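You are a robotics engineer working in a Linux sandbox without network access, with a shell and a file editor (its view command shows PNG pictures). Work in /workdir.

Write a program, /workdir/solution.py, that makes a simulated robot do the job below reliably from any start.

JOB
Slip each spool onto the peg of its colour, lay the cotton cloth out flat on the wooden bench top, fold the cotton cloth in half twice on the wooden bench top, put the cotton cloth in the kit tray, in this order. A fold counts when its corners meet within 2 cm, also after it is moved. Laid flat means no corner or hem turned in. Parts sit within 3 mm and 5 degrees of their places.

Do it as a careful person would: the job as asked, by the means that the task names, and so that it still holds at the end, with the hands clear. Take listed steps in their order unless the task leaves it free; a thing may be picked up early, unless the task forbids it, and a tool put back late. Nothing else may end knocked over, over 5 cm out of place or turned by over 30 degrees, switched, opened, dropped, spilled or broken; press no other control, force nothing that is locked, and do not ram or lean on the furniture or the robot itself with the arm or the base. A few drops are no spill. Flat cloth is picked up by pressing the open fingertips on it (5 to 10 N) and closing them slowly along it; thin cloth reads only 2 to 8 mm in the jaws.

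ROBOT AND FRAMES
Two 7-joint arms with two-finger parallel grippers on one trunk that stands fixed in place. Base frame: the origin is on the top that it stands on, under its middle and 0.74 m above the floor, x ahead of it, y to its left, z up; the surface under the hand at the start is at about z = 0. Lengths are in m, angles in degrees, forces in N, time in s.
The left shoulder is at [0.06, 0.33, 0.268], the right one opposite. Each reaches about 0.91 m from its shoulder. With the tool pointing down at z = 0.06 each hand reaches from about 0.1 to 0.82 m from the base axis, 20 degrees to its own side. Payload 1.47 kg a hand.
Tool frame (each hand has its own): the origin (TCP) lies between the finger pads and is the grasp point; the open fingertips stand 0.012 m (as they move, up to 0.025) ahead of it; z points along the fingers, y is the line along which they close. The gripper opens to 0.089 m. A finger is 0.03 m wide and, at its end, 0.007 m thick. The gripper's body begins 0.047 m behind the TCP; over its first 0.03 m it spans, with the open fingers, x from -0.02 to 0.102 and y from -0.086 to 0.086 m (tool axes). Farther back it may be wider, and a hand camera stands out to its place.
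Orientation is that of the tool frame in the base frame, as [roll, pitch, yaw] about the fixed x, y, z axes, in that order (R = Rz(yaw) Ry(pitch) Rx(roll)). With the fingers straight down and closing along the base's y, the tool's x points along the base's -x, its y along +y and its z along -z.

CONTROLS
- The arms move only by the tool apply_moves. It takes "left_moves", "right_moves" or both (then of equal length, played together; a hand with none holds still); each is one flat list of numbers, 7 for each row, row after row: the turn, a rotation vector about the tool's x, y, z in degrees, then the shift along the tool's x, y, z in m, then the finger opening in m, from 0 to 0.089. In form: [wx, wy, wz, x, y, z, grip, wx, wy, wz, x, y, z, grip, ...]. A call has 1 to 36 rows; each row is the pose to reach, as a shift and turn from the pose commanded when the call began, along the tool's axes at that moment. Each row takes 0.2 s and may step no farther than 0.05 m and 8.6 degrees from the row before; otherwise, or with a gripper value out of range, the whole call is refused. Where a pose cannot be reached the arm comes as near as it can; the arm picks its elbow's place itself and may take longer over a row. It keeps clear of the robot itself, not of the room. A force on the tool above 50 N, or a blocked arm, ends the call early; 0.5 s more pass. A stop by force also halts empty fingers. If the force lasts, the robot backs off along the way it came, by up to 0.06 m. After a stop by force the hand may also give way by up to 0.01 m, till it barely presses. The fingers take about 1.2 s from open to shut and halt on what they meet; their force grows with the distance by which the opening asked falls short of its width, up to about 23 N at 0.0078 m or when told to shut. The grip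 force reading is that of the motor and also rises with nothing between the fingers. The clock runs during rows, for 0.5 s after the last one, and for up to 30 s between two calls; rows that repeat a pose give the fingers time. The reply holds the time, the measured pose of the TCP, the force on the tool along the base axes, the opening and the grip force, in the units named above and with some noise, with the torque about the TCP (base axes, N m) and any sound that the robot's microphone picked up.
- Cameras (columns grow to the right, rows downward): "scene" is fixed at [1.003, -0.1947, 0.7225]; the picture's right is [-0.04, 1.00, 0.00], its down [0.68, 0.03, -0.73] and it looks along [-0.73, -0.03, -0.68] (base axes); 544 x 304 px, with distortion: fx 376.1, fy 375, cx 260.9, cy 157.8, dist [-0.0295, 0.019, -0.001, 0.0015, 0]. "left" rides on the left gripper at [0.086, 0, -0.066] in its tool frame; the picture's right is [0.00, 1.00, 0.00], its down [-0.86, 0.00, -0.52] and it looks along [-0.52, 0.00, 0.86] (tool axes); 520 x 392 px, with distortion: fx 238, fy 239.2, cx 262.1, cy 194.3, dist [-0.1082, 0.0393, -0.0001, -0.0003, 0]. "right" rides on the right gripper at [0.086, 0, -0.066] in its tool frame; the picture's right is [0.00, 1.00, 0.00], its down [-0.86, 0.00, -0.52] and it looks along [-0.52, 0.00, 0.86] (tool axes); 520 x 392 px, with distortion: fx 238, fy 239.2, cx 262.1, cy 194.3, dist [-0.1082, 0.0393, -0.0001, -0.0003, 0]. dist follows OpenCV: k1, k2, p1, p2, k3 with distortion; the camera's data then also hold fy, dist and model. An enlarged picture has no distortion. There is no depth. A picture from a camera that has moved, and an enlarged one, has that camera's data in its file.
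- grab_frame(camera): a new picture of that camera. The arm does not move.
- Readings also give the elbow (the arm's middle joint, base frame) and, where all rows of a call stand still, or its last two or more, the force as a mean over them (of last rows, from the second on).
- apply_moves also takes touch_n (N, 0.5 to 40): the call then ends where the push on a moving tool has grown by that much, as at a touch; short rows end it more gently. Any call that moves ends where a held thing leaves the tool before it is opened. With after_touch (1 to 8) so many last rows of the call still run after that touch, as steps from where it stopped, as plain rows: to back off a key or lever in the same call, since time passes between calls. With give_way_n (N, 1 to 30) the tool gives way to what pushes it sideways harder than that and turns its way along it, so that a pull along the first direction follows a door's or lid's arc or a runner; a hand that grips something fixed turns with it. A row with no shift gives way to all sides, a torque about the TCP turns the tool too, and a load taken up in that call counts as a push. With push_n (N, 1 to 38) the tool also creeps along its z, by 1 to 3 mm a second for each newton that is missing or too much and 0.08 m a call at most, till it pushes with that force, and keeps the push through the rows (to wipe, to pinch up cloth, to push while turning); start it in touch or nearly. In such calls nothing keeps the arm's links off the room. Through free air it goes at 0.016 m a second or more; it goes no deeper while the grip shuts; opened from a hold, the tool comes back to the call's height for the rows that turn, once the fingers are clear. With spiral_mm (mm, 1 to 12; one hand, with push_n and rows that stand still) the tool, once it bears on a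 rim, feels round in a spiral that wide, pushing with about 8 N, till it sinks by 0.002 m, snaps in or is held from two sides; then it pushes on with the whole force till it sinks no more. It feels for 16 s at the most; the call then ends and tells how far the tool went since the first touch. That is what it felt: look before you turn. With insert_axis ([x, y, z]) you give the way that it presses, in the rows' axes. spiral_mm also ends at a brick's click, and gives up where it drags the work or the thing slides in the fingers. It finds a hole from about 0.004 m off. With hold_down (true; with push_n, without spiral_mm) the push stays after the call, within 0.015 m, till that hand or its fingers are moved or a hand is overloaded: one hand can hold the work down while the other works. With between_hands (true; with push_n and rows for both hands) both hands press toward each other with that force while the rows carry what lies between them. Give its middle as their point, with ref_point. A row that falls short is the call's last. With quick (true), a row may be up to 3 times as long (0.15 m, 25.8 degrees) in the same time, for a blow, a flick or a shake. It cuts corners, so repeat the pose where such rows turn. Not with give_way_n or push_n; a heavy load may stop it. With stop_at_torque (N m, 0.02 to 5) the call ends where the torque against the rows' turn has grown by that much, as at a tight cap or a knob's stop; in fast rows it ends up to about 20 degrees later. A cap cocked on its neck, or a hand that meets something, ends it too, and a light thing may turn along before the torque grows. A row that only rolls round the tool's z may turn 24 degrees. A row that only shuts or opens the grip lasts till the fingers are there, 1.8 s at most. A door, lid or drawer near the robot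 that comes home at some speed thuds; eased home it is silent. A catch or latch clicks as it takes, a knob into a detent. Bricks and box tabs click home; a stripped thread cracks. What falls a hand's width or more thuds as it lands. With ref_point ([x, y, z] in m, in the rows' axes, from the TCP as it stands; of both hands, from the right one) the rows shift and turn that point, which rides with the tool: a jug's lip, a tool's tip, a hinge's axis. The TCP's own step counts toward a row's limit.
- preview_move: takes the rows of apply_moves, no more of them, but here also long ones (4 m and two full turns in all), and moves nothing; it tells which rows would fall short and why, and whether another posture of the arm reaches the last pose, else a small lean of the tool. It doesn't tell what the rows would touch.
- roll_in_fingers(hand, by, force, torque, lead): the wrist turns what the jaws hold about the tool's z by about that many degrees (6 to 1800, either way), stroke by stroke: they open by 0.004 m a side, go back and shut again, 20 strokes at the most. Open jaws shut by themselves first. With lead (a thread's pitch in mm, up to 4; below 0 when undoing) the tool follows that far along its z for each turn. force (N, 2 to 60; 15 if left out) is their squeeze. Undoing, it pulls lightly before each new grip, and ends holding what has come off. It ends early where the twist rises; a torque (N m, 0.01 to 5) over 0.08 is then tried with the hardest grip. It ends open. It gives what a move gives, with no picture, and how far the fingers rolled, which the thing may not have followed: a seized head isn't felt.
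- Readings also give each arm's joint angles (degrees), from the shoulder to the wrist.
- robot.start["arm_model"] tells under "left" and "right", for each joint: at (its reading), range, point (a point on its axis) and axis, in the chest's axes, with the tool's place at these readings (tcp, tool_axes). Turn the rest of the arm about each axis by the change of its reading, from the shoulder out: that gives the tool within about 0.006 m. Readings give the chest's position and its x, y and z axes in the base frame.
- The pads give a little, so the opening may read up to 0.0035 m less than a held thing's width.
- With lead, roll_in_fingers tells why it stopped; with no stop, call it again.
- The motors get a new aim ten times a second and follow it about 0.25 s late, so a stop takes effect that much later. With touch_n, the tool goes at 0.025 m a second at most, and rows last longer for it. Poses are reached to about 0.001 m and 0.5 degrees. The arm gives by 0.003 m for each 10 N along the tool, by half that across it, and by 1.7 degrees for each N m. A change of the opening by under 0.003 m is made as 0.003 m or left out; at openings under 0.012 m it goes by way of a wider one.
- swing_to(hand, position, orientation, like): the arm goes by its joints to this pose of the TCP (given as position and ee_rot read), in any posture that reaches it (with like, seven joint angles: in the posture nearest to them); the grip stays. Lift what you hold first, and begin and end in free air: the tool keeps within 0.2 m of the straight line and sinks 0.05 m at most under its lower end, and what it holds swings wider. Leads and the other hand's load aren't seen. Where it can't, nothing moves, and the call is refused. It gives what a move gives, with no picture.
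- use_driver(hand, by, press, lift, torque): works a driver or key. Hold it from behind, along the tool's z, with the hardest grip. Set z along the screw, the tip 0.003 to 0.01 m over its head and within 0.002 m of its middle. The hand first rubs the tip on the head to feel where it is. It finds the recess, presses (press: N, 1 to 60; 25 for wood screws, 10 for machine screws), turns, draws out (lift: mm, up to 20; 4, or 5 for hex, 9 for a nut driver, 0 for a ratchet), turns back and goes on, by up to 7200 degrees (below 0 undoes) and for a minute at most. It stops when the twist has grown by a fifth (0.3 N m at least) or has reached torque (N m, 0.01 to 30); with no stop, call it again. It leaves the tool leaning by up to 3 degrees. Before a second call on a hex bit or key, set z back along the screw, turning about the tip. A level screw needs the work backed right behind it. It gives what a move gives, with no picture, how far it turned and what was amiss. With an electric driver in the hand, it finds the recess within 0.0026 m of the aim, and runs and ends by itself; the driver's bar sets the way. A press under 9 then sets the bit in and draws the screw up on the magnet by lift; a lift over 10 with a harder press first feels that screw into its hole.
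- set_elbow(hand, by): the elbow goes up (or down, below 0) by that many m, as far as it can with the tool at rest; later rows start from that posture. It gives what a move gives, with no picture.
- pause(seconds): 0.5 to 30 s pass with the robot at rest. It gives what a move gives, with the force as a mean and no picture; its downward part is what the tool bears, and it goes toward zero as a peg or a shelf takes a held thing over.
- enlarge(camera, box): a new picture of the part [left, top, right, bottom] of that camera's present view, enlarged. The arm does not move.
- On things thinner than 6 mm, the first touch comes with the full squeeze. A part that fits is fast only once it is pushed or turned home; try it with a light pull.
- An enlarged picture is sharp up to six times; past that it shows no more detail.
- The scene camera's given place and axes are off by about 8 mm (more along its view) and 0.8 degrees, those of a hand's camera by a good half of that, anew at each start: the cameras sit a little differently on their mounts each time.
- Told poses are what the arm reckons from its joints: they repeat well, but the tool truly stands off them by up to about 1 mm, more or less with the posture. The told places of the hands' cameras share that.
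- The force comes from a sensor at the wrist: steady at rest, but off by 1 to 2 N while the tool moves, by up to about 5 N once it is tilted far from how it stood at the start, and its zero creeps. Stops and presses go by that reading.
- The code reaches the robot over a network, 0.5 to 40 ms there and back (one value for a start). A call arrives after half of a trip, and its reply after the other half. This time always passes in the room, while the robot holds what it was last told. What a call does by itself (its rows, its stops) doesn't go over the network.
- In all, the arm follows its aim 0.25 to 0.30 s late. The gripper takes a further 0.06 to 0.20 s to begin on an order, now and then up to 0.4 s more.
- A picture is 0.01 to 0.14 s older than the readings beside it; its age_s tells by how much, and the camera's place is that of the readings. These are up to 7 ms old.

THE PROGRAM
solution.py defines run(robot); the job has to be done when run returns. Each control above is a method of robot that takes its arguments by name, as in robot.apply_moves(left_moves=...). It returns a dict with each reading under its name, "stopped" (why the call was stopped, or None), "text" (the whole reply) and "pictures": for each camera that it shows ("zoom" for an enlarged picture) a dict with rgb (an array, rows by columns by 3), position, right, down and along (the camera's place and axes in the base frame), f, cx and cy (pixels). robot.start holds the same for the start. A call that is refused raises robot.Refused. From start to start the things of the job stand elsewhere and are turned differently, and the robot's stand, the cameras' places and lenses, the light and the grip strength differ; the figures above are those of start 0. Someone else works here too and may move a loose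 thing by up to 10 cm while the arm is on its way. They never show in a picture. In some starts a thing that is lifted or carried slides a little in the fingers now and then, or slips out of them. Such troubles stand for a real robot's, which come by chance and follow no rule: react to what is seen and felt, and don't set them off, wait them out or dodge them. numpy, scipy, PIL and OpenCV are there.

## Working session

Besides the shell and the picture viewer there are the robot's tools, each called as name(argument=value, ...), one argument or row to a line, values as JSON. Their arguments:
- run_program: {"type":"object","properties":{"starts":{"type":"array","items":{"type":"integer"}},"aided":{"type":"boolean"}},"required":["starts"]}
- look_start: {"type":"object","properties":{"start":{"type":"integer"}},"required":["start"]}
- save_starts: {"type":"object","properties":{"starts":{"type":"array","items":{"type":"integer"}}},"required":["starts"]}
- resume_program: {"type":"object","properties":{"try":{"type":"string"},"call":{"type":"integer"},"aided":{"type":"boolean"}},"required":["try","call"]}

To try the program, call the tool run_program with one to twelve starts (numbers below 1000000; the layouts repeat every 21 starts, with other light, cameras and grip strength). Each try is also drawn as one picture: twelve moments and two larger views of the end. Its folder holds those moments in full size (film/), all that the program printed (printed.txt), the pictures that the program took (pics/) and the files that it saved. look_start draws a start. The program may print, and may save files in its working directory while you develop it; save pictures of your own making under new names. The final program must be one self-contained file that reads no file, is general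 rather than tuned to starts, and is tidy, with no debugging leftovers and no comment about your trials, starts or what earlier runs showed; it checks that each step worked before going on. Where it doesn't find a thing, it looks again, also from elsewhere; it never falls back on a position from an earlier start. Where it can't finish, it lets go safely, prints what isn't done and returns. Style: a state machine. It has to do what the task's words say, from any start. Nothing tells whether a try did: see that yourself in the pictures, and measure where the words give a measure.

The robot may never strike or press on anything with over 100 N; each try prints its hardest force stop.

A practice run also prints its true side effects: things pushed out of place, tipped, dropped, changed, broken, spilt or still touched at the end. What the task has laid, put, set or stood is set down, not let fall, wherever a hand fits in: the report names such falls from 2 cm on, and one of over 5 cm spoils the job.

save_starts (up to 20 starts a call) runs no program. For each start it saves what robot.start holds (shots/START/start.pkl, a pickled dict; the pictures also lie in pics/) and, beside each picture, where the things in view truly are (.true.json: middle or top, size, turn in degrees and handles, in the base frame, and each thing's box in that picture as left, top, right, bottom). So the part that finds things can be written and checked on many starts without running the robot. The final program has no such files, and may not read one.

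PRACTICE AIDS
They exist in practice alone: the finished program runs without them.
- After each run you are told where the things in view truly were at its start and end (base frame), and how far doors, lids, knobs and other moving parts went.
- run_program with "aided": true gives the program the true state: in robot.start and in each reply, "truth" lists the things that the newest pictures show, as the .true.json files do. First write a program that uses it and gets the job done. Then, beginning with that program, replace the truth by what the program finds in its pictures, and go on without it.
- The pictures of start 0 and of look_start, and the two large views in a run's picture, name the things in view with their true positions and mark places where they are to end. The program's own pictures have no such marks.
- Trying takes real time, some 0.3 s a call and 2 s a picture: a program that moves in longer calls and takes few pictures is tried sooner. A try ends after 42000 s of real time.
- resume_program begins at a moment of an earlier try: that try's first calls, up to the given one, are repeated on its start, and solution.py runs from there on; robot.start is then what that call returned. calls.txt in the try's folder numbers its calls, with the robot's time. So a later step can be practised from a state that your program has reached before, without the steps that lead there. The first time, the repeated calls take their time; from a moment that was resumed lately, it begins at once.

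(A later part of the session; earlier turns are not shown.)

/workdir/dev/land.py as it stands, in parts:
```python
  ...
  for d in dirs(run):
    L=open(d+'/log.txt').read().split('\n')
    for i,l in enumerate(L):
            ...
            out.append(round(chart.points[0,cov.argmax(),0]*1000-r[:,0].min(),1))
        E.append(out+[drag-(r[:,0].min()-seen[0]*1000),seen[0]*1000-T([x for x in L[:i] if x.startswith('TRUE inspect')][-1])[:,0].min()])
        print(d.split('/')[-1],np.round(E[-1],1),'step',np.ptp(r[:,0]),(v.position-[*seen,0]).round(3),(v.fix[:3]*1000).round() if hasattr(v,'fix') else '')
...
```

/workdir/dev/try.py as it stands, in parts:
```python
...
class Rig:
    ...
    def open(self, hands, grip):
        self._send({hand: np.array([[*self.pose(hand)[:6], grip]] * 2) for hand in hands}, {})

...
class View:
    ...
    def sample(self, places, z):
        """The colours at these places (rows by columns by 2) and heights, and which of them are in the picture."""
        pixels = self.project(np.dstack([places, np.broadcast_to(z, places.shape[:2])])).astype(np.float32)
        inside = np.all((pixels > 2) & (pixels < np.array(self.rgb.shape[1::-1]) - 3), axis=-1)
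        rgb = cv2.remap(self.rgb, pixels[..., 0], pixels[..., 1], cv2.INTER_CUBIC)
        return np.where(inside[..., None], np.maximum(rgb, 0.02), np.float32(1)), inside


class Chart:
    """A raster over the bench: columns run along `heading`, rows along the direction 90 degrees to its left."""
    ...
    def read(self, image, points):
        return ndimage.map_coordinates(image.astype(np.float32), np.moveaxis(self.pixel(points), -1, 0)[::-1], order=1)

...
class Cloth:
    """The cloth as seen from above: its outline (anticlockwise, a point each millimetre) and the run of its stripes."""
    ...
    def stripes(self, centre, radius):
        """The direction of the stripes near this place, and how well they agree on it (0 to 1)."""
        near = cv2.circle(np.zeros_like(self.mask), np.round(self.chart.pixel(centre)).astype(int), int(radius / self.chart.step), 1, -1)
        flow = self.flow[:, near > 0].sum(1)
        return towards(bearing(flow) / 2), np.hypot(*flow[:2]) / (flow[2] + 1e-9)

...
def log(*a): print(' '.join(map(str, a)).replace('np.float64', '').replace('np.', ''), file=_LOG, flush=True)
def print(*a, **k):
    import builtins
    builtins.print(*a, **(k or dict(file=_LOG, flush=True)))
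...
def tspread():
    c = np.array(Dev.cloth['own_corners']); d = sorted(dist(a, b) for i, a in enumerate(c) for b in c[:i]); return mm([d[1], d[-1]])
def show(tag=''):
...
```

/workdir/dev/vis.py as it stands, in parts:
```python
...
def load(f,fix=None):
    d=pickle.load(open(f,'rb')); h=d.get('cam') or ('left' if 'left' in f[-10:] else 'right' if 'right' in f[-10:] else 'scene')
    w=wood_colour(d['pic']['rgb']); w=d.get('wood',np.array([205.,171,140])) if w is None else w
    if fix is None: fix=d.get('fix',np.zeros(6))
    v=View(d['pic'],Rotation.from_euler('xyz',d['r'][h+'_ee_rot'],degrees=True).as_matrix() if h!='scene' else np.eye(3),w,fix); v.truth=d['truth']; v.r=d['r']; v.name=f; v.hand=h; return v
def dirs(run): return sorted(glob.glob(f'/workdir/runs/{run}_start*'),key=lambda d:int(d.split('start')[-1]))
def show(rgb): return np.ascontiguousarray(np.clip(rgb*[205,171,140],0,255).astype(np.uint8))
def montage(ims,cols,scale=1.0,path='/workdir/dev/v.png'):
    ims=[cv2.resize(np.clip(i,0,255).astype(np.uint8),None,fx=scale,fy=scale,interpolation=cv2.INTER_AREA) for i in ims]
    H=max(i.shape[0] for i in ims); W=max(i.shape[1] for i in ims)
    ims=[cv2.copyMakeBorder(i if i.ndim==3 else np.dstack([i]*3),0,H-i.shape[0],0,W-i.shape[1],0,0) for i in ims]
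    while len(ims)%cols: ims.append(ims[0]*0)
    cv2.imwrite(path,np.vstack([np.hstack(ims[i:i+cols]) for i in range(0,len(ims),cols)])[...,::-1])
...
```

```bash
cd /workdir/dev; cat > even.py <<'E'
from vis import *
import re
ims=[]
for run in sys.argv[1:]:
  for d in dirs(run):
    L=open(d+'/log.txt').read().split('\n'); last=''; out=[]
    for i,l in enumerate(L):
        if l.startswith('STATE') and l.split()[1]!='inspect': last=l.split()[1]
        if l.startswith('TRUE inspect') and l[12] in '12':
            k=int(l.split()[3])-1; f=glob.glob(f'{d}/k{k:03d}_inspect*.pkl')
            if not f: continue
            v=load(f[0]); t=[t for t in v.truth if 'own_corners' in t][0]
            c=Cloth(v,np.array(t['centre'][:2]),0.27 if l[12]=='2' else 0.35)
            out.append(f"{last[:6]}:{c.stripes(c.centre,0.3)[1]:.2f}/{l.split('spread')[1].strip(' []').split(', ')[l[12]=='2']}")
            if last=='stow':
                ch=Chart(c.centre,0.125,0.001,-90); im=show(v.sample(ch.points,0.003)[0])[::-1].copy(); cv2.putText(im,d[-3:]+' '+out[-1][5:],(3,14),0,0.5,(0,0,0),1); ims.append(im)
    print(d.split('/')[-1],*out)
montage(ims[-18:],6,1.0)
E
python3 even.py 041 042 043
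```

```text
041_start105 fold_o:0.99/8 bring_:0.98/7 fold_t:0.98/11 turn_r:0.98/9 bring_:0.98/9 stow:0.96/10 pat:0.96/9
041_start106 fold_o:0.99/10 bring_:0.99/15 fold_t:0.98/15 turn_r:0.98/17 bring_:0.98/18 stow:0.97/12 pat:0.97/13
041_start107 fold_o:0.98/10 bring_:0.98/16 fold_t:0.98/13 turn_r:0.98/13 bring_:0.98/14 stow:0.97/12 pat:0.97/26
041_start108 fold_o:0.98/8 bring_:0.98/14 fold_t:0.98/9 turn_r:0.98/7 bring_:0.98/12 stow:0.96/10 pat:0.96/10
041_start110 fold_o:0.97/9 bring_:0.97/8 fold_t:0.98/5 turn_r:0.97/7 bring_:0.98/15 stow:0.97/11 pat:0.97/11
041_start111 fold_o:0.98/10 bring_:0.98/14 fold_t:0.93/16 turn_r:0.91/17 bring_:0.96/23 stow:0.98/10 pat:0.97/9
041_start112 fold_o:0.99/5 bring_:0.99/19 fold_t:0.98/8 turn_r:0.96/10 bring_:0.98/17 stow:0.98/7 pat:0.98/7
041_start113 fold_o:0.98/9 bring_:0.98/9 fold_t:0.89/12 turn_r:0.86/16 bring_:0.91/18 stow:0.98/10 pat:0.98/10
041_start115 fold_o:0.99/8 bring_:0.99/12 fold_t:0.98/8 turn_r:0.98/6 bring_:0.98/7 stow:0.97/7 pat:0.98/17 bring_:0.98/17 bring_:0.98/17 bring_:0.98/17 fold_o:0.98/2 bring_:0.98/4 fold_t:0.98/7 turn_r:0.98/7 bring_:0.98/24 stow:0.98/15 pat:0.98/15
041_start117 fold_o:0.98/8 bring_:0.98/15 fold_t:0.98/8 turn_r:0.98/7 bring_:0.98/8 stow:0.98/8 pat:0.98/8
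041_start124 fold_o:0.99/9 bring_:0.99/13 fold_t:0.99/12 turn_r:0.99/12 bring_:0.99/13 stow:0.98/8 pat:0.98/8
041_start272 fold_o:0.99/9 bring_:0.99/16 fold_t:0.99/9 turn_r:0.99/9 bring_:0.99/11 stow:0.97/7 pat:0.97/7
042_start109 fold_o:0.98/8 bring_:0.98/9 fold_t:0.97/9 turn_r:0.97/7 bring_:0.97/12 stow:0.95/9 fold_o:0.98/8 bring_:0.98/9 fold_t:0.98/10 turn_r:0.98/7 bring_:0.98/9 stow:0.96/10
042_start114 fold_o:0.99/7 bring_:0.99/6 fold_t:0.99/9 turn_r:0.99/13 bring_:0.99/19 stow:0.96/13 fold_o:0.99/15 bring_:0.99/15 fold_t:0.98/11 turn_r:0.98/20 bring_:0.98/20 stow:0.93/17
042_start116
042_start118 fold_o:0.98/3 bring_:0.99/3 fold_o:0.98/5 bring_:0.98/20 fold_t:0.98/9 turn_r:0.98/9 bring_:0.98/13 stow:0.95/9
042_start119 fold_o:0.98/7 bring_:0.98/9 fold_t:0.98/9 turn_r:0.98/7 bring_:0.98/6 stow:0.97/8
042_start120 fold_o:0.96/10 bring_:0.96/11 fold_t:0.97/11 fold_t:0.96/11 fold_t:0.97/11 fold_o:0.98/7 bring_:0.98/8 fold_t:0.98/6 turn_r:0.95/10 bring_:0.98/17 stow:0.92/15
042_start121 fold_o:0.99/6 bring_:0.99/8 fold_t:0.98/8 turn_r:0.98/7 bring_:0.98/7 stow:0.97/9
042_start122 fold_o:0.98/6 bring_:0.98/12 fold_t:0.98/7 turn_r:0.98/6 bring_:0.98/6 stow:0.98/3
042_start123 fold_o:0.99/15 bring_:0.99/21 fold_t:0.98/7 turn_r:0.98/7 bring_:0.98/9 stow:0.97/5
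042_start129 fold_o:0.98/9 bring_:0.98/12 fold_t:0.98/14 turn_r:0.98/15 bring_:0.98/18 stow:0.93/15
042_start145 fold_o:0.99/10 bring_:0.99/14 fold_t:0.98/12 turn_r:0.99/10 bring_:0.98/11 stow:0.97/11
042_start293 fold_o:0.99/10 bring_:0.99/17 fold_t:0.98/9 turn_r:0.99/9 bring_:0.99/10 stow:0.96/8
043_start126 fold_o:0.99/14 bring_:0.99/15 fold_t:0.98/17 turn_r:0.99/17 bring_:0.99/18 stow:0.98/12
043_start127 fold_o:0.98/12 bring_:0.98/12 fold_t:0.94/14 turn_r:0.90/18 bring_:0.94/21 stow:0.94/21 stow:0.98/15
043_start128 fold_o:0.95/22 bring_:0.98/27 fold_t:0.98/17 turn_r:0.96/17 bring_:0.98/17 stow:0.99/11
043_start131 fold_o:0.99/12 bring_:0.99/11 fold_t:0.99/9 turn_r:0.99/10 bring_:0.99/14 stow:0.98/9
043_start132 fold_o:0.98/18 bring_:0.97/18 fold_t:0.97/10 turn_r:0.94/11 bring_:0.96/16 stow:0.96/14 stow:0.96/12 stow:0.97/10
043_start133 fold_o:0.99/8 bring_:0.99/10 fold_t:0.97/12 turn_r:0.98/9 bring_:0.98/9 stow:0.98/12
043_start134 fold_o:0.99/12 bring_:0.99/12 fold_t:0.98/11 turn_r:0.98/21 bring_:0.98/23 stow:0.97/195
043_start137 fold_o:0.96/16 bring_:0.97/22 fold_t:0.97/21 turn_r:0.97/22 bring_:0.98/22 stow:0.93/28
043_start138 fold_o:0.99/12 bring_:0.99/19 fold_t:0.99/19 fold_t:0.98/11 turn_r:0.98/11 bring_:0.98/12 stow:0.98/11
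043_start140 fold_o:0.99/7 bring_:0.98/11 fold_t:0.98/7 turn_r:0.99/7 bring_:0.98/10 stow:0.98/4
043_start141
043_start150 fold_o:0.99/13 bring_:0.99/22 fold_t:0.98/7 turn_r:0.99/6 bring_:0.99/9 stow:0.98/7
```

View /workdir/dev/v.png

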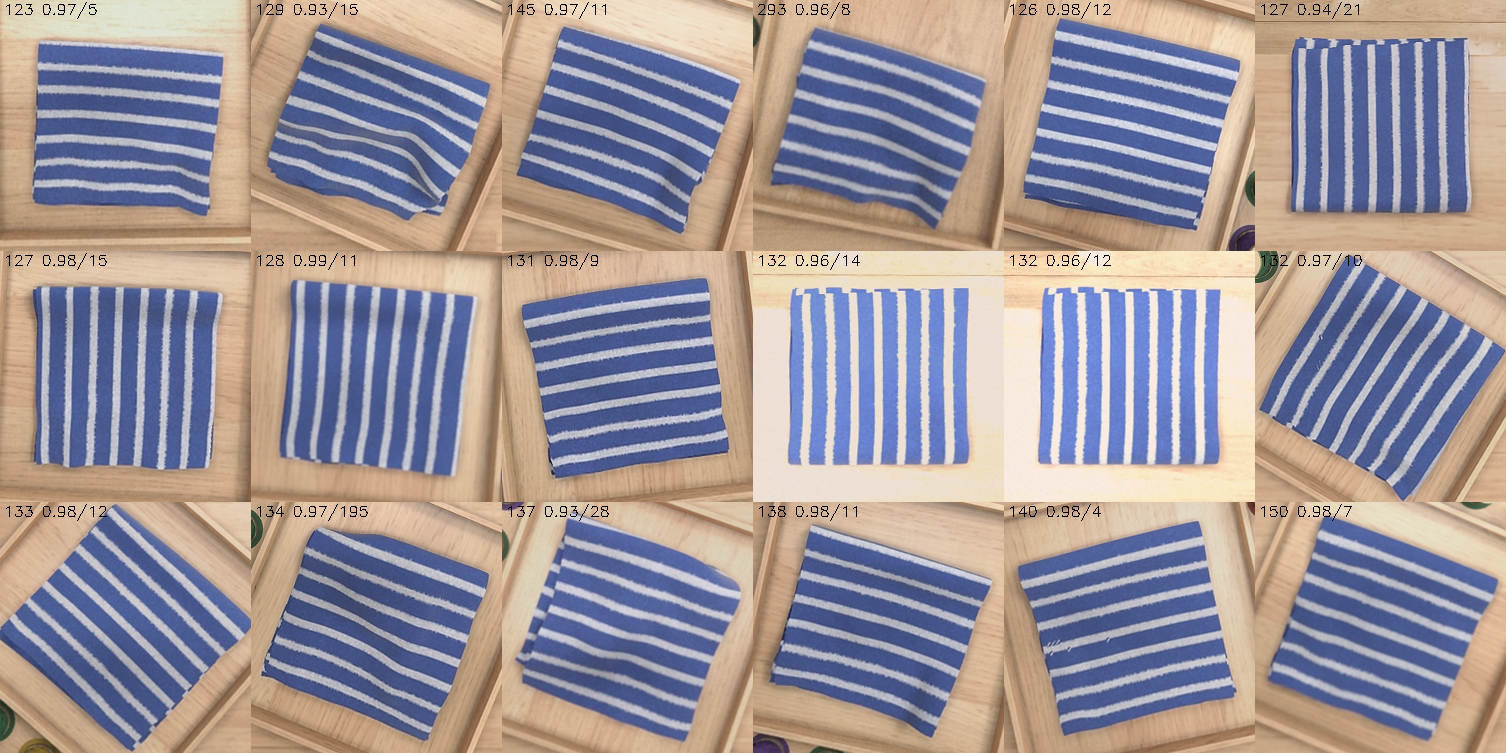

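```bash
cd /workdir; cat > dev/layers.py <<'E'
import sys,glob,re,numpy as np
T=lambda l:np.array(eval(re.search(r'(\[\[.*?\]\])',l)[1]))
for run in sys.argv[1:]:
  for d in sorted(glob.glob(f'/workdir/runs/{run}_start*')):
    L=open(d+'/log.txt').read().split('\n'); last=''; out=[]; order=None; flat=None
    for i,l in enumerate(L):
        if l.startswith('STATE') and l.split()[1]!='inspect':
            last=l.split()[1]
            if last=='turn_round':
                mv=[x for x in L[i:i+14] if x.startswith('  [')]; k=next((k for k,x in enumerate(mv) if 'push_n' in x),None)
                if k is not None:
                    h=mv[k].split()[2]; ys=[eval(re.search(r' j=(\[.*?\])',x)[1])[6] for x in mv[k-1:k+3] if x.split()[2]==h]
                    out.append(f"({h}{'ccw' if (ys[-1]-ys[0])*(1 if h=='l' else -1)>0 else 'cw'})")
        if l.startswith('PINCH (') and last=='fold_once':
            P,w=eval(l[6:]); a,b=(np.array(P[h][0]) for h in ('left','right')); u=(a-b)/np.linalg.norm(a-b); n=np.array([-u[1],u[0]])
            top=(flat[:,:2]-(a+b)/2)@n>0; rear=(flat[:,:2]-(a+b)/2)@u>0
            f=lambda t,r:int(np.flatnonzero((top==t)&(rear==r))[0]); order=[f(0,1),f(1,1),f(1,0),f(0,0)]; out=[f'ord{"".join(map(str,order))}']
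        if l.startswith('TRUE inspect'):
            C=T(l)
            if l[12]=='0': flat=C
            elif l[12]=='1' and last=='fold_once': c=C[order]; out.append(f"d={c[1,0]-c[0,0]},{c[2,0]-c[3,0]}")
            elif l[12]=='2':
                c=C[order]; s=-1 if last=='fold_twice' else 1
                if last=='stow':
                    q=c[:,:2]; out.append(f"S {max(np.linalg.norm(a-b) for a in q for b in q):.0f}")
                else: out.append(f"{dict(fold_twice='F2',turn_round='R',bring_out='b')[last] if last!='pat' else ''} {(s*(c[1:,0]-c[0,0])).tolist()}".replace(', ',',')+(f" top{float(l.split('top')[1].split()[0])*1000:.0f}" if last=='fold_twice' else ''))
    print(d.split('/')[-1].replace('start',''),' '.join(out))
E
python3 dev/layers.py 041 042 043
```

```text
041_105 ord3012 d=-4,-2 F2 [4,5,8] top17 (rccw) R [4,4,6] b [5,5,6] S 7  [-5,-5,-6]
041_106 ord3012 d=-9,-6 F2 [8,-7,-3] top17 (rccw) R [9,-7,-6] b [9,-8,-7] S 12  [-2,10,9]
041_107 ord3012 d=-6,-9 F2 [7,-6,2] top20 (rccw) R [7,-6,-1] b [7,-6,-1] S 12  [-1,14,20]
041_108 ord3012 d=-6,-6 F2 [6,0,6] top17 (rccw) R [5,0,3] b [6,2,6] S 9  [-7,-5,-8]
041_110 ord2301 d=4,9 F2 [-4,1,-4] top19 (rccw) R [-4,1,-6] b [0,5,-2] S 10  [2,-2,3]
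041_111 ord0123 d=7,8 F2 [-6,-7,-13] top16 (rccw) R [-5,-7,-15] b [-2,-4,-11] S 9  [7,5,8]
041_112 ord1032 d=-1,0 F2 [1,-3,-4] top16 (rccw) R [1,-4,-8] b [1,-3,-5] S 6  [-1,2,5]
041_113 ord2301 d=7,8 F2 [-5,-7,-11] top18 (rccw) R [-5,-7,-15] b [-4,-4,-12] S 9  [2,7,9]
041_115 ord3210 d=-2,-2 F2 [2,2,3] top15 (rccw) R [2,1,0] b [10,13,13] S 11  [-4,-9,-7]
041_117 ord3012 d=-7,-4 F2 [6,2,6] top15 (rccw) R [6,3,5] b [5,1,5] S 8  [-8,-5,-6]
041_124 ord3012 d=-8,-7 F2 [9,-3,2] top16 (rccw) R [9,-3,-1] b [8,-3,-1] S 8  [-1,7,1]
041_272 ord3012 d=-6,-6 F2 [6,-3,0] top19 (rccw) R [6,-3,-2] b [6,-2,-2] S 7  [-1,6,4]
042_109 ord3012 d=-5,-2 F2 [5,6,8] top16 (rccw) R [4,5,2] b [4,5,3] S 6
042_114 ord0321 d=9,14 F2 [-6,2,-9] top27 (rccw) R [-7,1,-18] b [-6,2,-17] S 15
042_116 
042_118 ord1032 d=-4,-1 F2 [4,4,3] top13 (rccw) R [3,3,1] b [2,3,3] S 9
042_119 ord3012 d=-3,-6 F2 [2,1,7] top17 (rccw) R [2,1,5] b [2,1,5] S 8
042_120 ord2301 d=7,4 F2 [-6,-2,-4] top16 (rccw) R [-6,-2,-9] b [0,3,-3] S 6
042_121 ord3012 d=-4,-4 F2 [4,2,7] top17 (rccw) R [4,2,6] b [4,2,6] S 9
042_122 ord3012 d=-5,-4 F2 [4,2,6] top17 (rccw) R [4,1,1] b [4,2,1] S 3
042_123 ord3012 d=-5,-9 F2 [5,-2,3] top18 (rccw) R [5,-2,0] b [5,-1,1] S 5
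042_129 ord0321 d=2,6 F2 [2,-3,-9] top21 (rccw) R [3,-3,-10] b [4,-2,-8] S 14
042_145 ord3012 d=-7,-9 F2 [7,4,12] top21 (rccw) R [7,4,10] b [8,4,11] S 10
042_293 ord3012 d=-8,-7 F2 [8,2,6] top22 (rccw) R [8,0,0] b [7,2,1] S 8
043_126 ord0321 d=14,8 F2 [-11,4,-3] top29 (rccw) R [-12,4,-7] b [-10,6,-5] S 12
043_127 ord2301 d=12,10 F2 [-9,-7,-13] top20 (rccw) R [-8,-7,-17] b [-7,-5,-14] S 14 S 15
043_128 ord1032 d=-6,-19 F2 [5,-12,0] top19 (rccw) R [5,-12,-3] b [4,-10,-2] S 11
043_131 ord0321 d=9,4 F2 [-6,0,0] top16 (rccw) R [-5,-1,-5] b [-3,2,-2] S 7
043_132 ord0123 d=9,7 F2 [-1,-3,-9] top20 (rccw) R [-1,-3,-10] b [1,-1,-8] S 9 S 8 S 6
043_133 ord3012 d=-8,-6 F2 [8,4,10] top20 (rccw) R [7,3,7] b [7,3,7] S 11
043_134 ord0321 d=10,8 F2 [-8,0,-7] top28 (rccw) R [-8,-1,-19] b [-7,1,-17] S 195
043_137 ord3012 d=-10,-12 F2 [9,-12,-4] top26 (rccw) R [8,-14,-12] b [7,-13,-11] S 25
043_138 ord3012 d=-8,-7 F2 [7,-4,3] top15 (rccw) R [7,-4,0] b [8,-1,2] S 11
043_140 ord3012 d=-5,-7 F2 [4,-3,3] top18 (rccw) R [4,-3,1] b [4,-3,2] S 4
043_141 
043_150 ord3012 d=-1,-3 F2 [1,1,3] top17 (rccw) R [1,1,2] b [2,5,5] S 6
```

```bash
cd /workdir; for s in 127 138; do echo == $s; grep -E "^FRONT" runs/043_start$s/log.txt; n=$(grep -n "STOP.*force\|STOP.*50" runs/043_start$s/log.txt | grep -v touch_n | head -1 | cut -d: -f1); sed -n "$((n-9)),$((n+8))p" runs/043_start$s/log.txt | cut -c1-270; done; grep -h "STOP" runs/04[123]_start*/log.txt | grep -v touch_n | grep -v spiral | sed 's/.*STOP//' | sed 's/[0-9]\+/N/g' | sort | uniq -c
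```

```text
== 127
FRONT 0.619
  [215] t=397.8 r p=[0.5787, -0.0614, 0.0147] o=[-180, 0, 0] F=[-1.6, 0.5, 5.2] w=0.0888 gf=0.1 j=[27, 38, 1, 100, -1, 41, 28] push_n=5 
  [216] t=399.1 r p=[0.578, -0.0628, 0.1072] o=[180, 0, 0] F=[0.4, 0.3, 0.0] w=0.0888 gf=0.1 j=[27, 29, 1, 99, 0, 53, 28]  
STATE inspect t 399.1 real 757
  [217] t=400.8 r p=[0.4927, -0.0601, 0.2807] o=[-180, 17, 0] F=[0.3, 0.3, 0.1] w=0.0888 gf=0.0 j=[33, -4, 2, 117, -12, 53, 41]  
SEEN inspect2 area 0.241 cut 0 ('corners', [[640, -150], [638, 26], [467, 26], [467, -150]], 'sides', [174, 176, 171, 176], 'gaps', [1, 3, 2, 2]) -> stow
TRUE inspect2 call 219 [[639, 25, 2], [630, 25, 6], [644, 22, -9], [637, 25, -4]] open 0.26 top 0.018 spread [9, 21]
STATE stow t 400.8 real 760
  [220] t=407.1 l p=[0.6664, 0.0632, 0.0886] o=[-6, -6, -52] F=[0.1, 0.1, 0.5] w=0.0795 gf=0.0 j=[5, 48, 6, 82, 56, 63, 151]  
  [220] t=407.1 r p=[0.6675, -0.188, 0.0887] o=[6, -6, 52] F=[0.8, 0.8, 0.2] w=0.0799 gf=0.0 j=[3, 47, -9, 82, 60, 77, 142]  
  [221] t=409.4 l p=[0.6416, 0.0075, 0.0027] o=[-6, -5, -52] F=[-0.1, 0.1, 0.9] w=0.0795 gf=0.1 j=[9, 56, 9, 82, 60, 53, 145]  STOP stopped in row 8 (left hand): the force on the tool passed its limit at 50 N (the readings are from after the 
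  [221] t=409.4 r p=[0.6415, -0.1319, 0.0051] o=[6, -5, 52] F=[0.2, 0.7, -0.5] w=0.0799 gf=0.1 j=[8, 52, -7, 88, 66, 66, 135]  STOP stopped in row 8 (left hand): the force on the tool passed its limit at 50 N (the readings are from after the 
  [222] t=411.1 l p=[0.6677, 0.0641, 0.0882] o=[-6, -6, -52] F=[-0.8, 0.2, 0.4] w=0.0795 gf=0.1 j=[5, 48, 6, 81, 56, 63, 150]  
  [222] t=411.1 r p=[0.6676, -0.1868, 0.0884] o=[6, -5, 51] F=[0.4, 0.4, 0.0] w=0.0799 gf=0.1 j=[4, 47, -10, 82, 60, 77, 142]  
CLAMP failed (None, {'right': [642, -150], 'left': [643, 26]}, [(0.0795, 0.1), (0.0799, 0.1)])
STOW failed ([359, 367], 87, [-6.0, -6.0, -52.0])
TROUBLE stopped in row 8 (left hand): the force on the tool passed its limit at 50 N (the readings are from after the stop); the commanded pose is now the measured one ['stow:1988', 'g:2115', 'stow:1880', 'g:2115', 'clamp:1706', 'go:349'] rack-1
TRUE trouble call 222 [[639, 25, 2], [630, 25, 6], [644, 22, -9], [637, 25, -4]] open 0.26 top 0.018 spread [9, 21]
stow: stopped in row 8 (left hand): the force on the tool passed its limit at 50 N (the readings are from after the stop); the commanded pose is now the measured one
== 138
FRONT 0.6192
STATE inspect t 261.6 real 440
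  [145] t=264.1 r p=[0.4023, -0.0592, 0.441] o=[-180, 17, 0] F=[0.1, 0.2, 0.1] w=0.0884 gf=0.1 j=[43, -16, 1, 103, -12, 81, 45]  
SEEN inspect1 area 0.494 cut 0 ('corners', [[642, -147], [643, 29], [287, 29], [290, -147]], 'sides', [353, 176, 357, 176], 'gaps', [3, 5, 3, 0]) -> fold_twice
TRUE inspect1 call 147 [[288, -147, 5], [640, -143, 10], [645, -145, -8], [295, -142, 1]] open 0.5 top 0.01 spread [19, 357]
STATE fold_twice t 264.1 real 443
  [148] t=267.6 r swing p=[0.668, -0.1848, 0.1598] o=[6, -5, 52] F=[-0.4, -0.4, 0.6] w=0.0884 gf=0.1 j=[-3, 40, 0, 81, 53, 78, 149]  
  [149] t=271.4 l swing p=[0.6672, 0.0657, 0.1598] o=[-6, -6, -52] F=[1.2, 0.0, -0.7] w=0.0884 gf=0.0 j=[8, 41, 1, 81, 57, 69, 155]  
  [150] t=272.4 l p=[0.668, 0.0658, 0.0898] o=[-6, -5, -52] F=[0.9, 0.0, -0.3] w=0.0796 gf=0.1 j=[8, 48, 2, 81, 58, 64, 149]  
  [150] t=272.4 r p=[0.667, -0.1844, 0.0884] o=[6, -5, 52] F=[-0.1, -0.4, 0.7] w=0.0796 gf=0.0 j=[-3, 47, 0, 82, 54, 73, 143]  
  [151] t=274.3 l p=[0.6417, 0.038, 0.0049] o=[-7, -6, -52] F=[1.0, -0.2, -0.9] w=0.0796 gf=0.0 j=[9, 54, 5, 84, 62, 57, 142]  STOP stopped in row 7 (left hand): the force on the tool passed its limit at 50 N (the readings are from after the 
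  [151] t=274.3 r p=[0.6411, -0.1539, 0.0052] o=[6, -5, 52] F=[-0.2, 0.5, 0.9] w=0.0796 gf=0.0 j=[-1, 52, 3, 88, 58, 64, 136]  STOP stopped in row 7 (left hand): the force on the tool passed its limit at 50 N (the readings are from after the 
  [152] t=275.8 l p=[0.6672, 0.0668, 0.0877] o=[-6, -5, -52] F=[1.1, -0.1, -0.9] w=0.0796 gf=0.0 j=[7, 48, 3, 82, 58, 64, 149]  
  [152] t=275.8 r p=[0.6677, -0.1869, 0.088] o=[6, -5, 52] F=[-0.4, -0.7, 0.7] w=0.0796 gf=0.0 j=[-3, 47, 0, 82, 54, 73, 144]  
CLAMP failed (None, {'right': [644, -147], 'left': [643, 29]}, [(0.0796, 0.0), (0.0796, 0.0)])
TROUBLE stopped in row 7 (left hand): the force on the tool passed its limit at 50 N (the readings are from after the stop); the commanded pose is now the measured one ['fold_twice:1981', 'second:1803', 'g:2115', 'clamp:1706', 'go:349'] IKr[255,-215,35][19,-15,0,125,0,6
TRUE trouble call 152 [[288, -147, 5], [640, -143, 10], [645, -145, -8], [295, -142, 1]] open 0.5 top 0.01 spread [19, 357]
fold_twice: stopped in row 7 (left hand): the force on the tool passed its limit at 50 N (the readings are from after the stop); the commanded pose is now the measured one
  [153] t=276.8 l p=[0.6671, 0.0662, 0.1201] o=[-6, -5, -52] F=[0.8, -0.1, -0.8] w=0.0796 gf=0.0 j=[7, 44, 2, 82, 57, 66, 152]  
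      1  stopped (right hand): the arm was blocked; the commanded pose is now the measured one
      3  stopped in row N (left hand): the arm was blocked (arm near the other arm); the commanded pose is now the meas
      4  stopped in row N (left hand): the force on the tool passed its limit at N N (the readings are from after the 
      8  stopped in row N (left hand): the held thing left the tool; the commanded pose is now the measured one
      1  stopped in row N (right hand): the arm was blocked (forearm on something outside); the commanded pose is now t
     11  stopped in row N (right hand): the held thing left the tool; the commanded pose is now the measured one
```

```bash
cd /workdir; grep -H "passed its limit\|forearm on\|arm was blocked" runs/03[5-9]_start*/log.txt runs/04*_start*/log.txt | grep "^runs.*  \[" | sed 's/(the readings.*//; s/runs.//; s/.log.txt//; s/the commanded.*//' | cut -c1-260 | awk '{h=($4=="l")?"left":"right"; if ($0 ~ "\\("h" hand") print}'; for d in runs/043_start127 runs/043_start138; do ls $d | head -30 | tr '\n' ' '; done; sed -n 219,224p runs/043_start127/calls.txt | cut -c1-600
```

```text
036_start42:  [210] t=405.1 r p=[0.6387, -0.3609, 0.0218] o=[13, -2, 51] F=[2.7, 0.1, -1.3] w=0.0109 gf=20.8 j=[-21, 53, 2, 81, 47, 76, 123]  STOP stopped in row 3 (right hand): the force on the tool passed its limit at 58 N 
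041_start108:  [222] t=420.2 l p=[0.2628, 0.4668, 0.1015] o=[165, -11, -43] F=[-0.2, -0.3, 0.2] w=0.018 gf=0.1 j=[-30, 4, -21, 140, 19, 79, -76]  STOP stopped in row 7 (left hand): the arm was blocked (arm near the other arm); 
042_start119:  [310] t=560.3 r swing p=[0.2036, -0.7261, 0.4536] o=[144, 4, -2] F=[-0.1, 0.2, 0.4] w=0.0889 gf=0.1 j=[-69, -9, -2, 90, 3, 96, -35]  STOP stopped (right hand): the arm was blocked; 
042_start119:  [383] t=676.7 r p=[0.2018, -0.7153, 0.4558] o=[146, 3, -2] F=[0.2, 0.1, 0.7] w=0.0889 gf=0.0 j=[-69, -11, -2, 91, 2, 96, -37]  STOP stopped in row 1 (right hand): the arm was blocked (forearm on something outside); 
043_start127:  [221] t=409.4 l p=[0.6416, 0.0075, 0.0027] o=[-6, -5, -52] F=[-0.1, 0.1, 0.9] w=0.0795 gf=0.1 j=[9, 56, 9, 82, 60, 53, 145]  STOP stopped in row 8 (left hand): the force on the tool passed its limit at 50 N 
043_start138:  [151] t=274.3 l p=[0.6417, 0.038, 0.0049] o=[-7, -6, -52] F=[1.0, -0.2, -0.9] w=0.0796 gf=0.0 j=[9, 54, 5, 84, 62, 57, 142]  STOP stopped in row 7 (left hand): the force on the tool passed its limit at 50 N 
calls.txt film film.png k003_survey_left.pkl k004_survey_right.pkl k007_survey_left.pkl k008_survey_right.pkl k011_survey_left.pkl k012_survey_right.pkl k014_survey_left.pkl k015_survey_right.pkl k019_mount_spools_left.pkl k021_mount_spools_left.pkl k026_mount_spools_left.pkl k032_mount_spools_left.pkl k037_mount_spools_left.pkl k043_mount_spools_left.pkl k048_mount_spools_left.pkl k054_mount_spools_left.pkl k059_mount_spools_left.pkl k065_mount_spools_left.pkl k071_inspect0_right.pkl k072_inspect0_left.pkl k081_hang_scene.pkl k089_inspect0_right.pkl k090_inspect0_left.pkl k102_inspect0_right.pkl k103_inspect0_left.pkl k120_inspect0_right.pkl k121_inspect0_left.pkl calls.txt film film.png k003_survey_left.pkl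 k004_survey_right.pkl k007_survey_left.pkl k008_survey_right.pkl k011_survey_left.pkl k012_survey_right.pkl k014_survey_left.pkl k015_survey_right.pkl k017_mount_spools_left.pkl k019_mount_spools_left.pkl k024_mount_spools_left.pkl k030_mount_spools_left.pkl k035_mount_spools_left.pkl k044_mount_spools_left.pkl k049_mount_spools_left.pkl k055_mount_spools_left.pkl k060_mount_spools_left.pkl k069_mount_spools_left.pkl k075_inspect0_right.pkl k076_inspect0_left.pkl k085_hang_scene.pkl k093_inspect0_right.pkl k094_inspect0_left.pkl k106_inspect0_right.pkl k107_inspect0_left.pkl k123_inspect0_right.pkl k124_inspect0_left.pkl 219 401.0 s grab_frame
220 407.1 s apply_moves
221 409.4 s apply_moves
222 411.1 s apply_moves
223 412.0 s apply_moves
224 412.9 s apply_moves
```

```bash
cd /workdir; cat > dev/enter.py <<'E'
import sys,glob,re,numpy as np
for run in sys.argv[1:]:
  for d in sorted(glob.glob(f'/workdir/runs/{run}_start*')):
    L=open(d+'/log.txt').read().split('\n'); front=next((float(l.split()[1]) for l in L if l.startswith('FRONT')),None); out=[]
    for i,l in enumerate(L):
        if l.startswith('  [') and ' l p=' in l and 'w=0.079' in l+' ' or l.startswith('  [') and ' l p=' in l and 'w=0.080' in l:
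            p=eval(re.search(r'p=(\[.*?\])',l)[1])
            if p[2]>0.02: continue
            g=lambda x:(round((eval(re.search(r'p=(\[.*?\])',x)[1])[0]-front)*1000,1),eval(re.search(r'F=(\[.*?\])',x)[1]))
            out.append(f"L{g(l)} R{g(L[i+1])} -> L{g(L[i+2])[1]} R{g(L[i+3])[1]}".replace(', ',','))
    for o in out: print(d[-3:],front,o)
E
python3 dev/enter.py 042 043 | head -70; python3 - <<'E'
import cv2,glob
ims=[cv2.imread(f) for f in (sorted(glob.glob('/workdir/runs/043_start138/film/*'))[7],sorted(glob.glob('/workdir/runs/043_start127/film/*'))[10])]
print([i.shape for i in ims], sorted(glob.glob('/workdir/runs/043_start138/film/*')))
import numpy as np
cv2.imwrite('/workdir/dev/v.png',np.hstack(ims))
E
```

```text
109 0.6188 L(22.5,[1.0,-0.7,-1.0]) R(22.8,[-0.1,0.9,-0.2]) -> L[0.8,-1.8,1.5] R[0.1,2.8,0.7]
109 0.6188 L(22.7,[0.6,-1.0,-1.3]) R(21.9,[-0.3,0.8,-0.2]) -> L[0.6,-2.4,2.9] R[-0.9,2.6,5.7]
109 0.6188 L(23.3,[0.4,-0.8,-1.4]) R(23.3,[-0.2,0.4,-0.5]) -> L[0.2,-2.4,1.1] R[0.0,2.0,1.0]
109 0.6188 L(22.3,[0.9,-0.7,-1.2]) R(22.8,[-0.1,0.5,-0.5]) -> L[0.5,-1.7,-0.8] R[-1.2,2.3,4.3]
114 0.6191 L(22.9,[0.5,0.2,2.2]) R(23.7,[-0.3,0.4,-0.1]) -> L[0.5,-1.1,4.0] R[-0.3,1.9,2.9]
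114 0.6191 L(22.9,[0.1,0.3,2.0]) R(22.4,[0.0,0.6,0.0]) -> L[0.0,-0.3,6.0] R[-0.2,2.1,1.8]
114 0.6191 L(23.6,[0.6,0.3,2.5]) R(22.2,[0.0,0.7,0.2]) -> L[0.7,-0.1,2.3] R[0.8,1.4,2.8]
114 0.6191 L(23.1,[0.6,0.1,1.8]) R(23.6,[0.3,0.5,0.4]) -> L[0.1,-2.3,6.9] R[-0.3,2.1,3.8]
119 0.6191 L(23.4,[-0.2,0.5,0.8]) R(23.3,[2.7,1.5,1.4]) -> L[-0.5,-1.1,4.3] R[2.7,2.1,1.9]
119 0.6191 L(24.0,[-0.2,0.2,0.7]) R(22.5,[2.6,1.3,1.5]) -> L[-0.8,-2.0,5.2] R[1.2,3.5,7.2]
122 0.6191 L(23.7,[-0.5,1.0,-1.4]) R(23.3,[0.3,-0.3,0.1]) -> L[-0.3,-1.1,1.9] R[0.3,1.8,1.2]
123 0.619 L(22.0,[0.4,-0.2,0.5]) R(22.9,[0.8,-0.2,-0.3]) -> L[-0.3,-1.2,4.7] R[0.4,1.6,3.0]
129 0.6194 L(22.5,[0.3,-0.1,-0.6]) R(23.3,[0.0,-0.3,-0.7]) -> L[0.6,-2.0,2.3] R[-0.6,1.4,3.3]
129 0.6194 L(23.1,[0.8,0.2,-0.5]) R(22.5,[-0.3,0.2,-0.9]) -> L[-0.4,-2.2,5.3] R[0.4,1.1,2.6]
145 0.6193 L(23.0,[0.0,-0.3,-0.2]) R(22.5,[0.3,-0.2,0.3]) -> L[-0.4,0.0,-0.2] R[0.8,0.2,1.5]
145 0.6193 L(23.7,[-0.3,0.1,0.0]) R(23.2,[0.6,-0.1,0.4]) -> L[-0.5,-2.2,3.2] R[-0.3,1.6,6.1]
126 0.6187 L(22.5,[-0.9,1.2,0.2]) R(23.0,[-0.1,-0.2,0.3]) -> L[-1.3,0.4,2.9] R[-0.3,0.1,0.2]
126 0.6187 L(23.1,[-1.1,1.2,-0.2]) R(23.3,[-0.2,0.1,0.5]) -> L[-1.6,-1.7,3.9] R[-1.5,2.3,7.6]
127 0.619 L(22.8,[-0.7,0.6,0.4]) R(23.4,[0.5,0.4,0.0]) -> L[-1.0,-0.3,4.0] R[0.6,0.7,0.2]
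127 0.619 L(22.6,[-0.1,0.1,0.9]) R(22.5,[0.2,0.7,-0.5]) -> L[-0.8,0.2,0.4] R[0.4,0.4,0.0]
127 0.619 L(22.8,[-0.7,0.4,0.4]) R(23.7,[0.7,0.9,0.2]) -> L[-1.0,-1.0,3.0] R[-0.1,2.2,3.2]
128 0.6194 L(22.8,[0.2,0.4,-1.1]) R(23.3,[-0.6,0.3,-0.5]) -> L[0.5,-0.1,1.0] R[-0.3,0.3,0.8]
128 0.6194 L(23.2,[0.3,0.2,-1.1]) R(23.8,[-0.5,-0.2,-0.4]) -> L[0.0,-1.6,0.2] R[-0.6,1.5,4.7]
131 0.6191 L(22.7,[-0.2,-0.1,0.0]) R(22.6,[-1.5,0.4,0.1]) -> L[-1.4,-1.6,4.9] R[-1.9,2.6,3.8]
132 0.569 L(22.9,[0.3,-0.1,-0.2]) R(23.1,[0.8,-1.1,0.7]) -> L[0.1,-1.2,2.3] R[0.6,0.9,3.2]
132 0.569 L(22.9,[0.1,0.1,-0.4]) R(22.4,[0.6,-1.2,0.3]) -> L[0.0,-1.7,2.0] R[0.7,0.8,3.3]
132 0.569 L(23.3,[-0.1,0.1,-0.4]) R(23.7,[0.6,-0.6,1.0]) -> L[-0.2,-1.5,3.8] R[0.7,1.4,3.6]
132 0.569 L(23.4,[0.2,0.4,-0.5]) R(23.3,[0.6,-0.5,1.0]) -> L[-0.1,-1.4,2.5] R[0.3,2.3,7.5]
133 0.6196 L(23.0,[0.2,0.9,-0.5]) R(23.4,[2.0,-0.6,-0.3]) -> L[0.5,-0.4,1.2] R[2.3,0.9,0.2]
133 0.6196 L(23.5,[0.3,0.5,-0.3]) R(22.7,[1.7,-0.8,0.2]) -> L[-0.4,-2.3,4.5] R[0.5,1.0,6.9]
134 0.6189 L(23.4,[-0.2,0.3,0.2]) R(23.2,[-1.6,0.8,1.4]) -> L[-0.2,-0.5,1.9] R[-2.1,2.5,4.3]
134 0.6189 L(23.1,[-0.2,0.2,0.4]) R(22.7,[-1.5,0.8,1.2]) -> L[-0.4,-2.0,2.8] R[-1.8,2.6,4.9]
137 0.6191 L(22.8,[0.2,0.0,-0.4]) R(23.2,[0.2,-0.2,-0.1]) -> L[0.2,-0.3,-0.5] R[0.0,0.5,1.2]
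138 0.6192 L(22.5,[1.0,-0.2,-0.9]) R(21.9,[-0.2,0.5,0.9]) -> L[1.1,-0.1,-0.9] R[-0.4,-0.7,0.7]
138 0.6192 L(22.8,[2.6,-0.7,0.5]) R(23.5,[-0.5,-0.5,1.1]) -> L[1.7,-1.1,4.2] R[-0.1,0.2,2.2]
140 0.619 L(23.0,[0.4,0.1,0.7]) R(22.9,[0.6,0.5,-0.3]) -> L[-0.1,-1.3,4.5] R[1.0,1.8,1.7]
140 0.619 L(23.0,[0.8,0.0,0.8]) R(23.4,[0.7,0.8,-0.7]) -> L[-0.4,-2.3,5.0] R[0.3,2.5,3.4]
150 0.6189 L(23.2,[0.1,-0.4,-0.2]) R(22.6,[-0.4,0.3,0.7]) -> L[1.2,0.0,3.4] R[0.1,0.8,0.0]
150 0.6189 L(22.9,[1.6,1.0,1.9]) R(22.1,[-0.7,0.7,-0.2]) -> L[2.0,-1.2,5.3] R[0.3,1.1,0.0]
[(400, 640, 3), (400, 640, 3)] ['/workdir/runs/043_start138/film/00_0s.png', '/workdir/runs/043_start138/film/01_27s.png', '/workdir/runs/043_start138/film/02_43s.png', '/workdir/runs/043_start138/film/03_67s.png', '/workdir/runs/043_start138/film/04_92s.png', '/workdir/runs/043_start138/film/05_116s.png', '/workdir/runs/043_start138/film/06_147s.png', '/workdir/runs/043_start138/film/07_176s.png', '/workdir/runs/043_start138/film/08_218s.png', '/workdir/runs/043_start138/film/09_279s.png', '/workdir/runs/043_start138/film/10_333s.png', '/workdir/runs/043_start138/film/11_395s.png']
```

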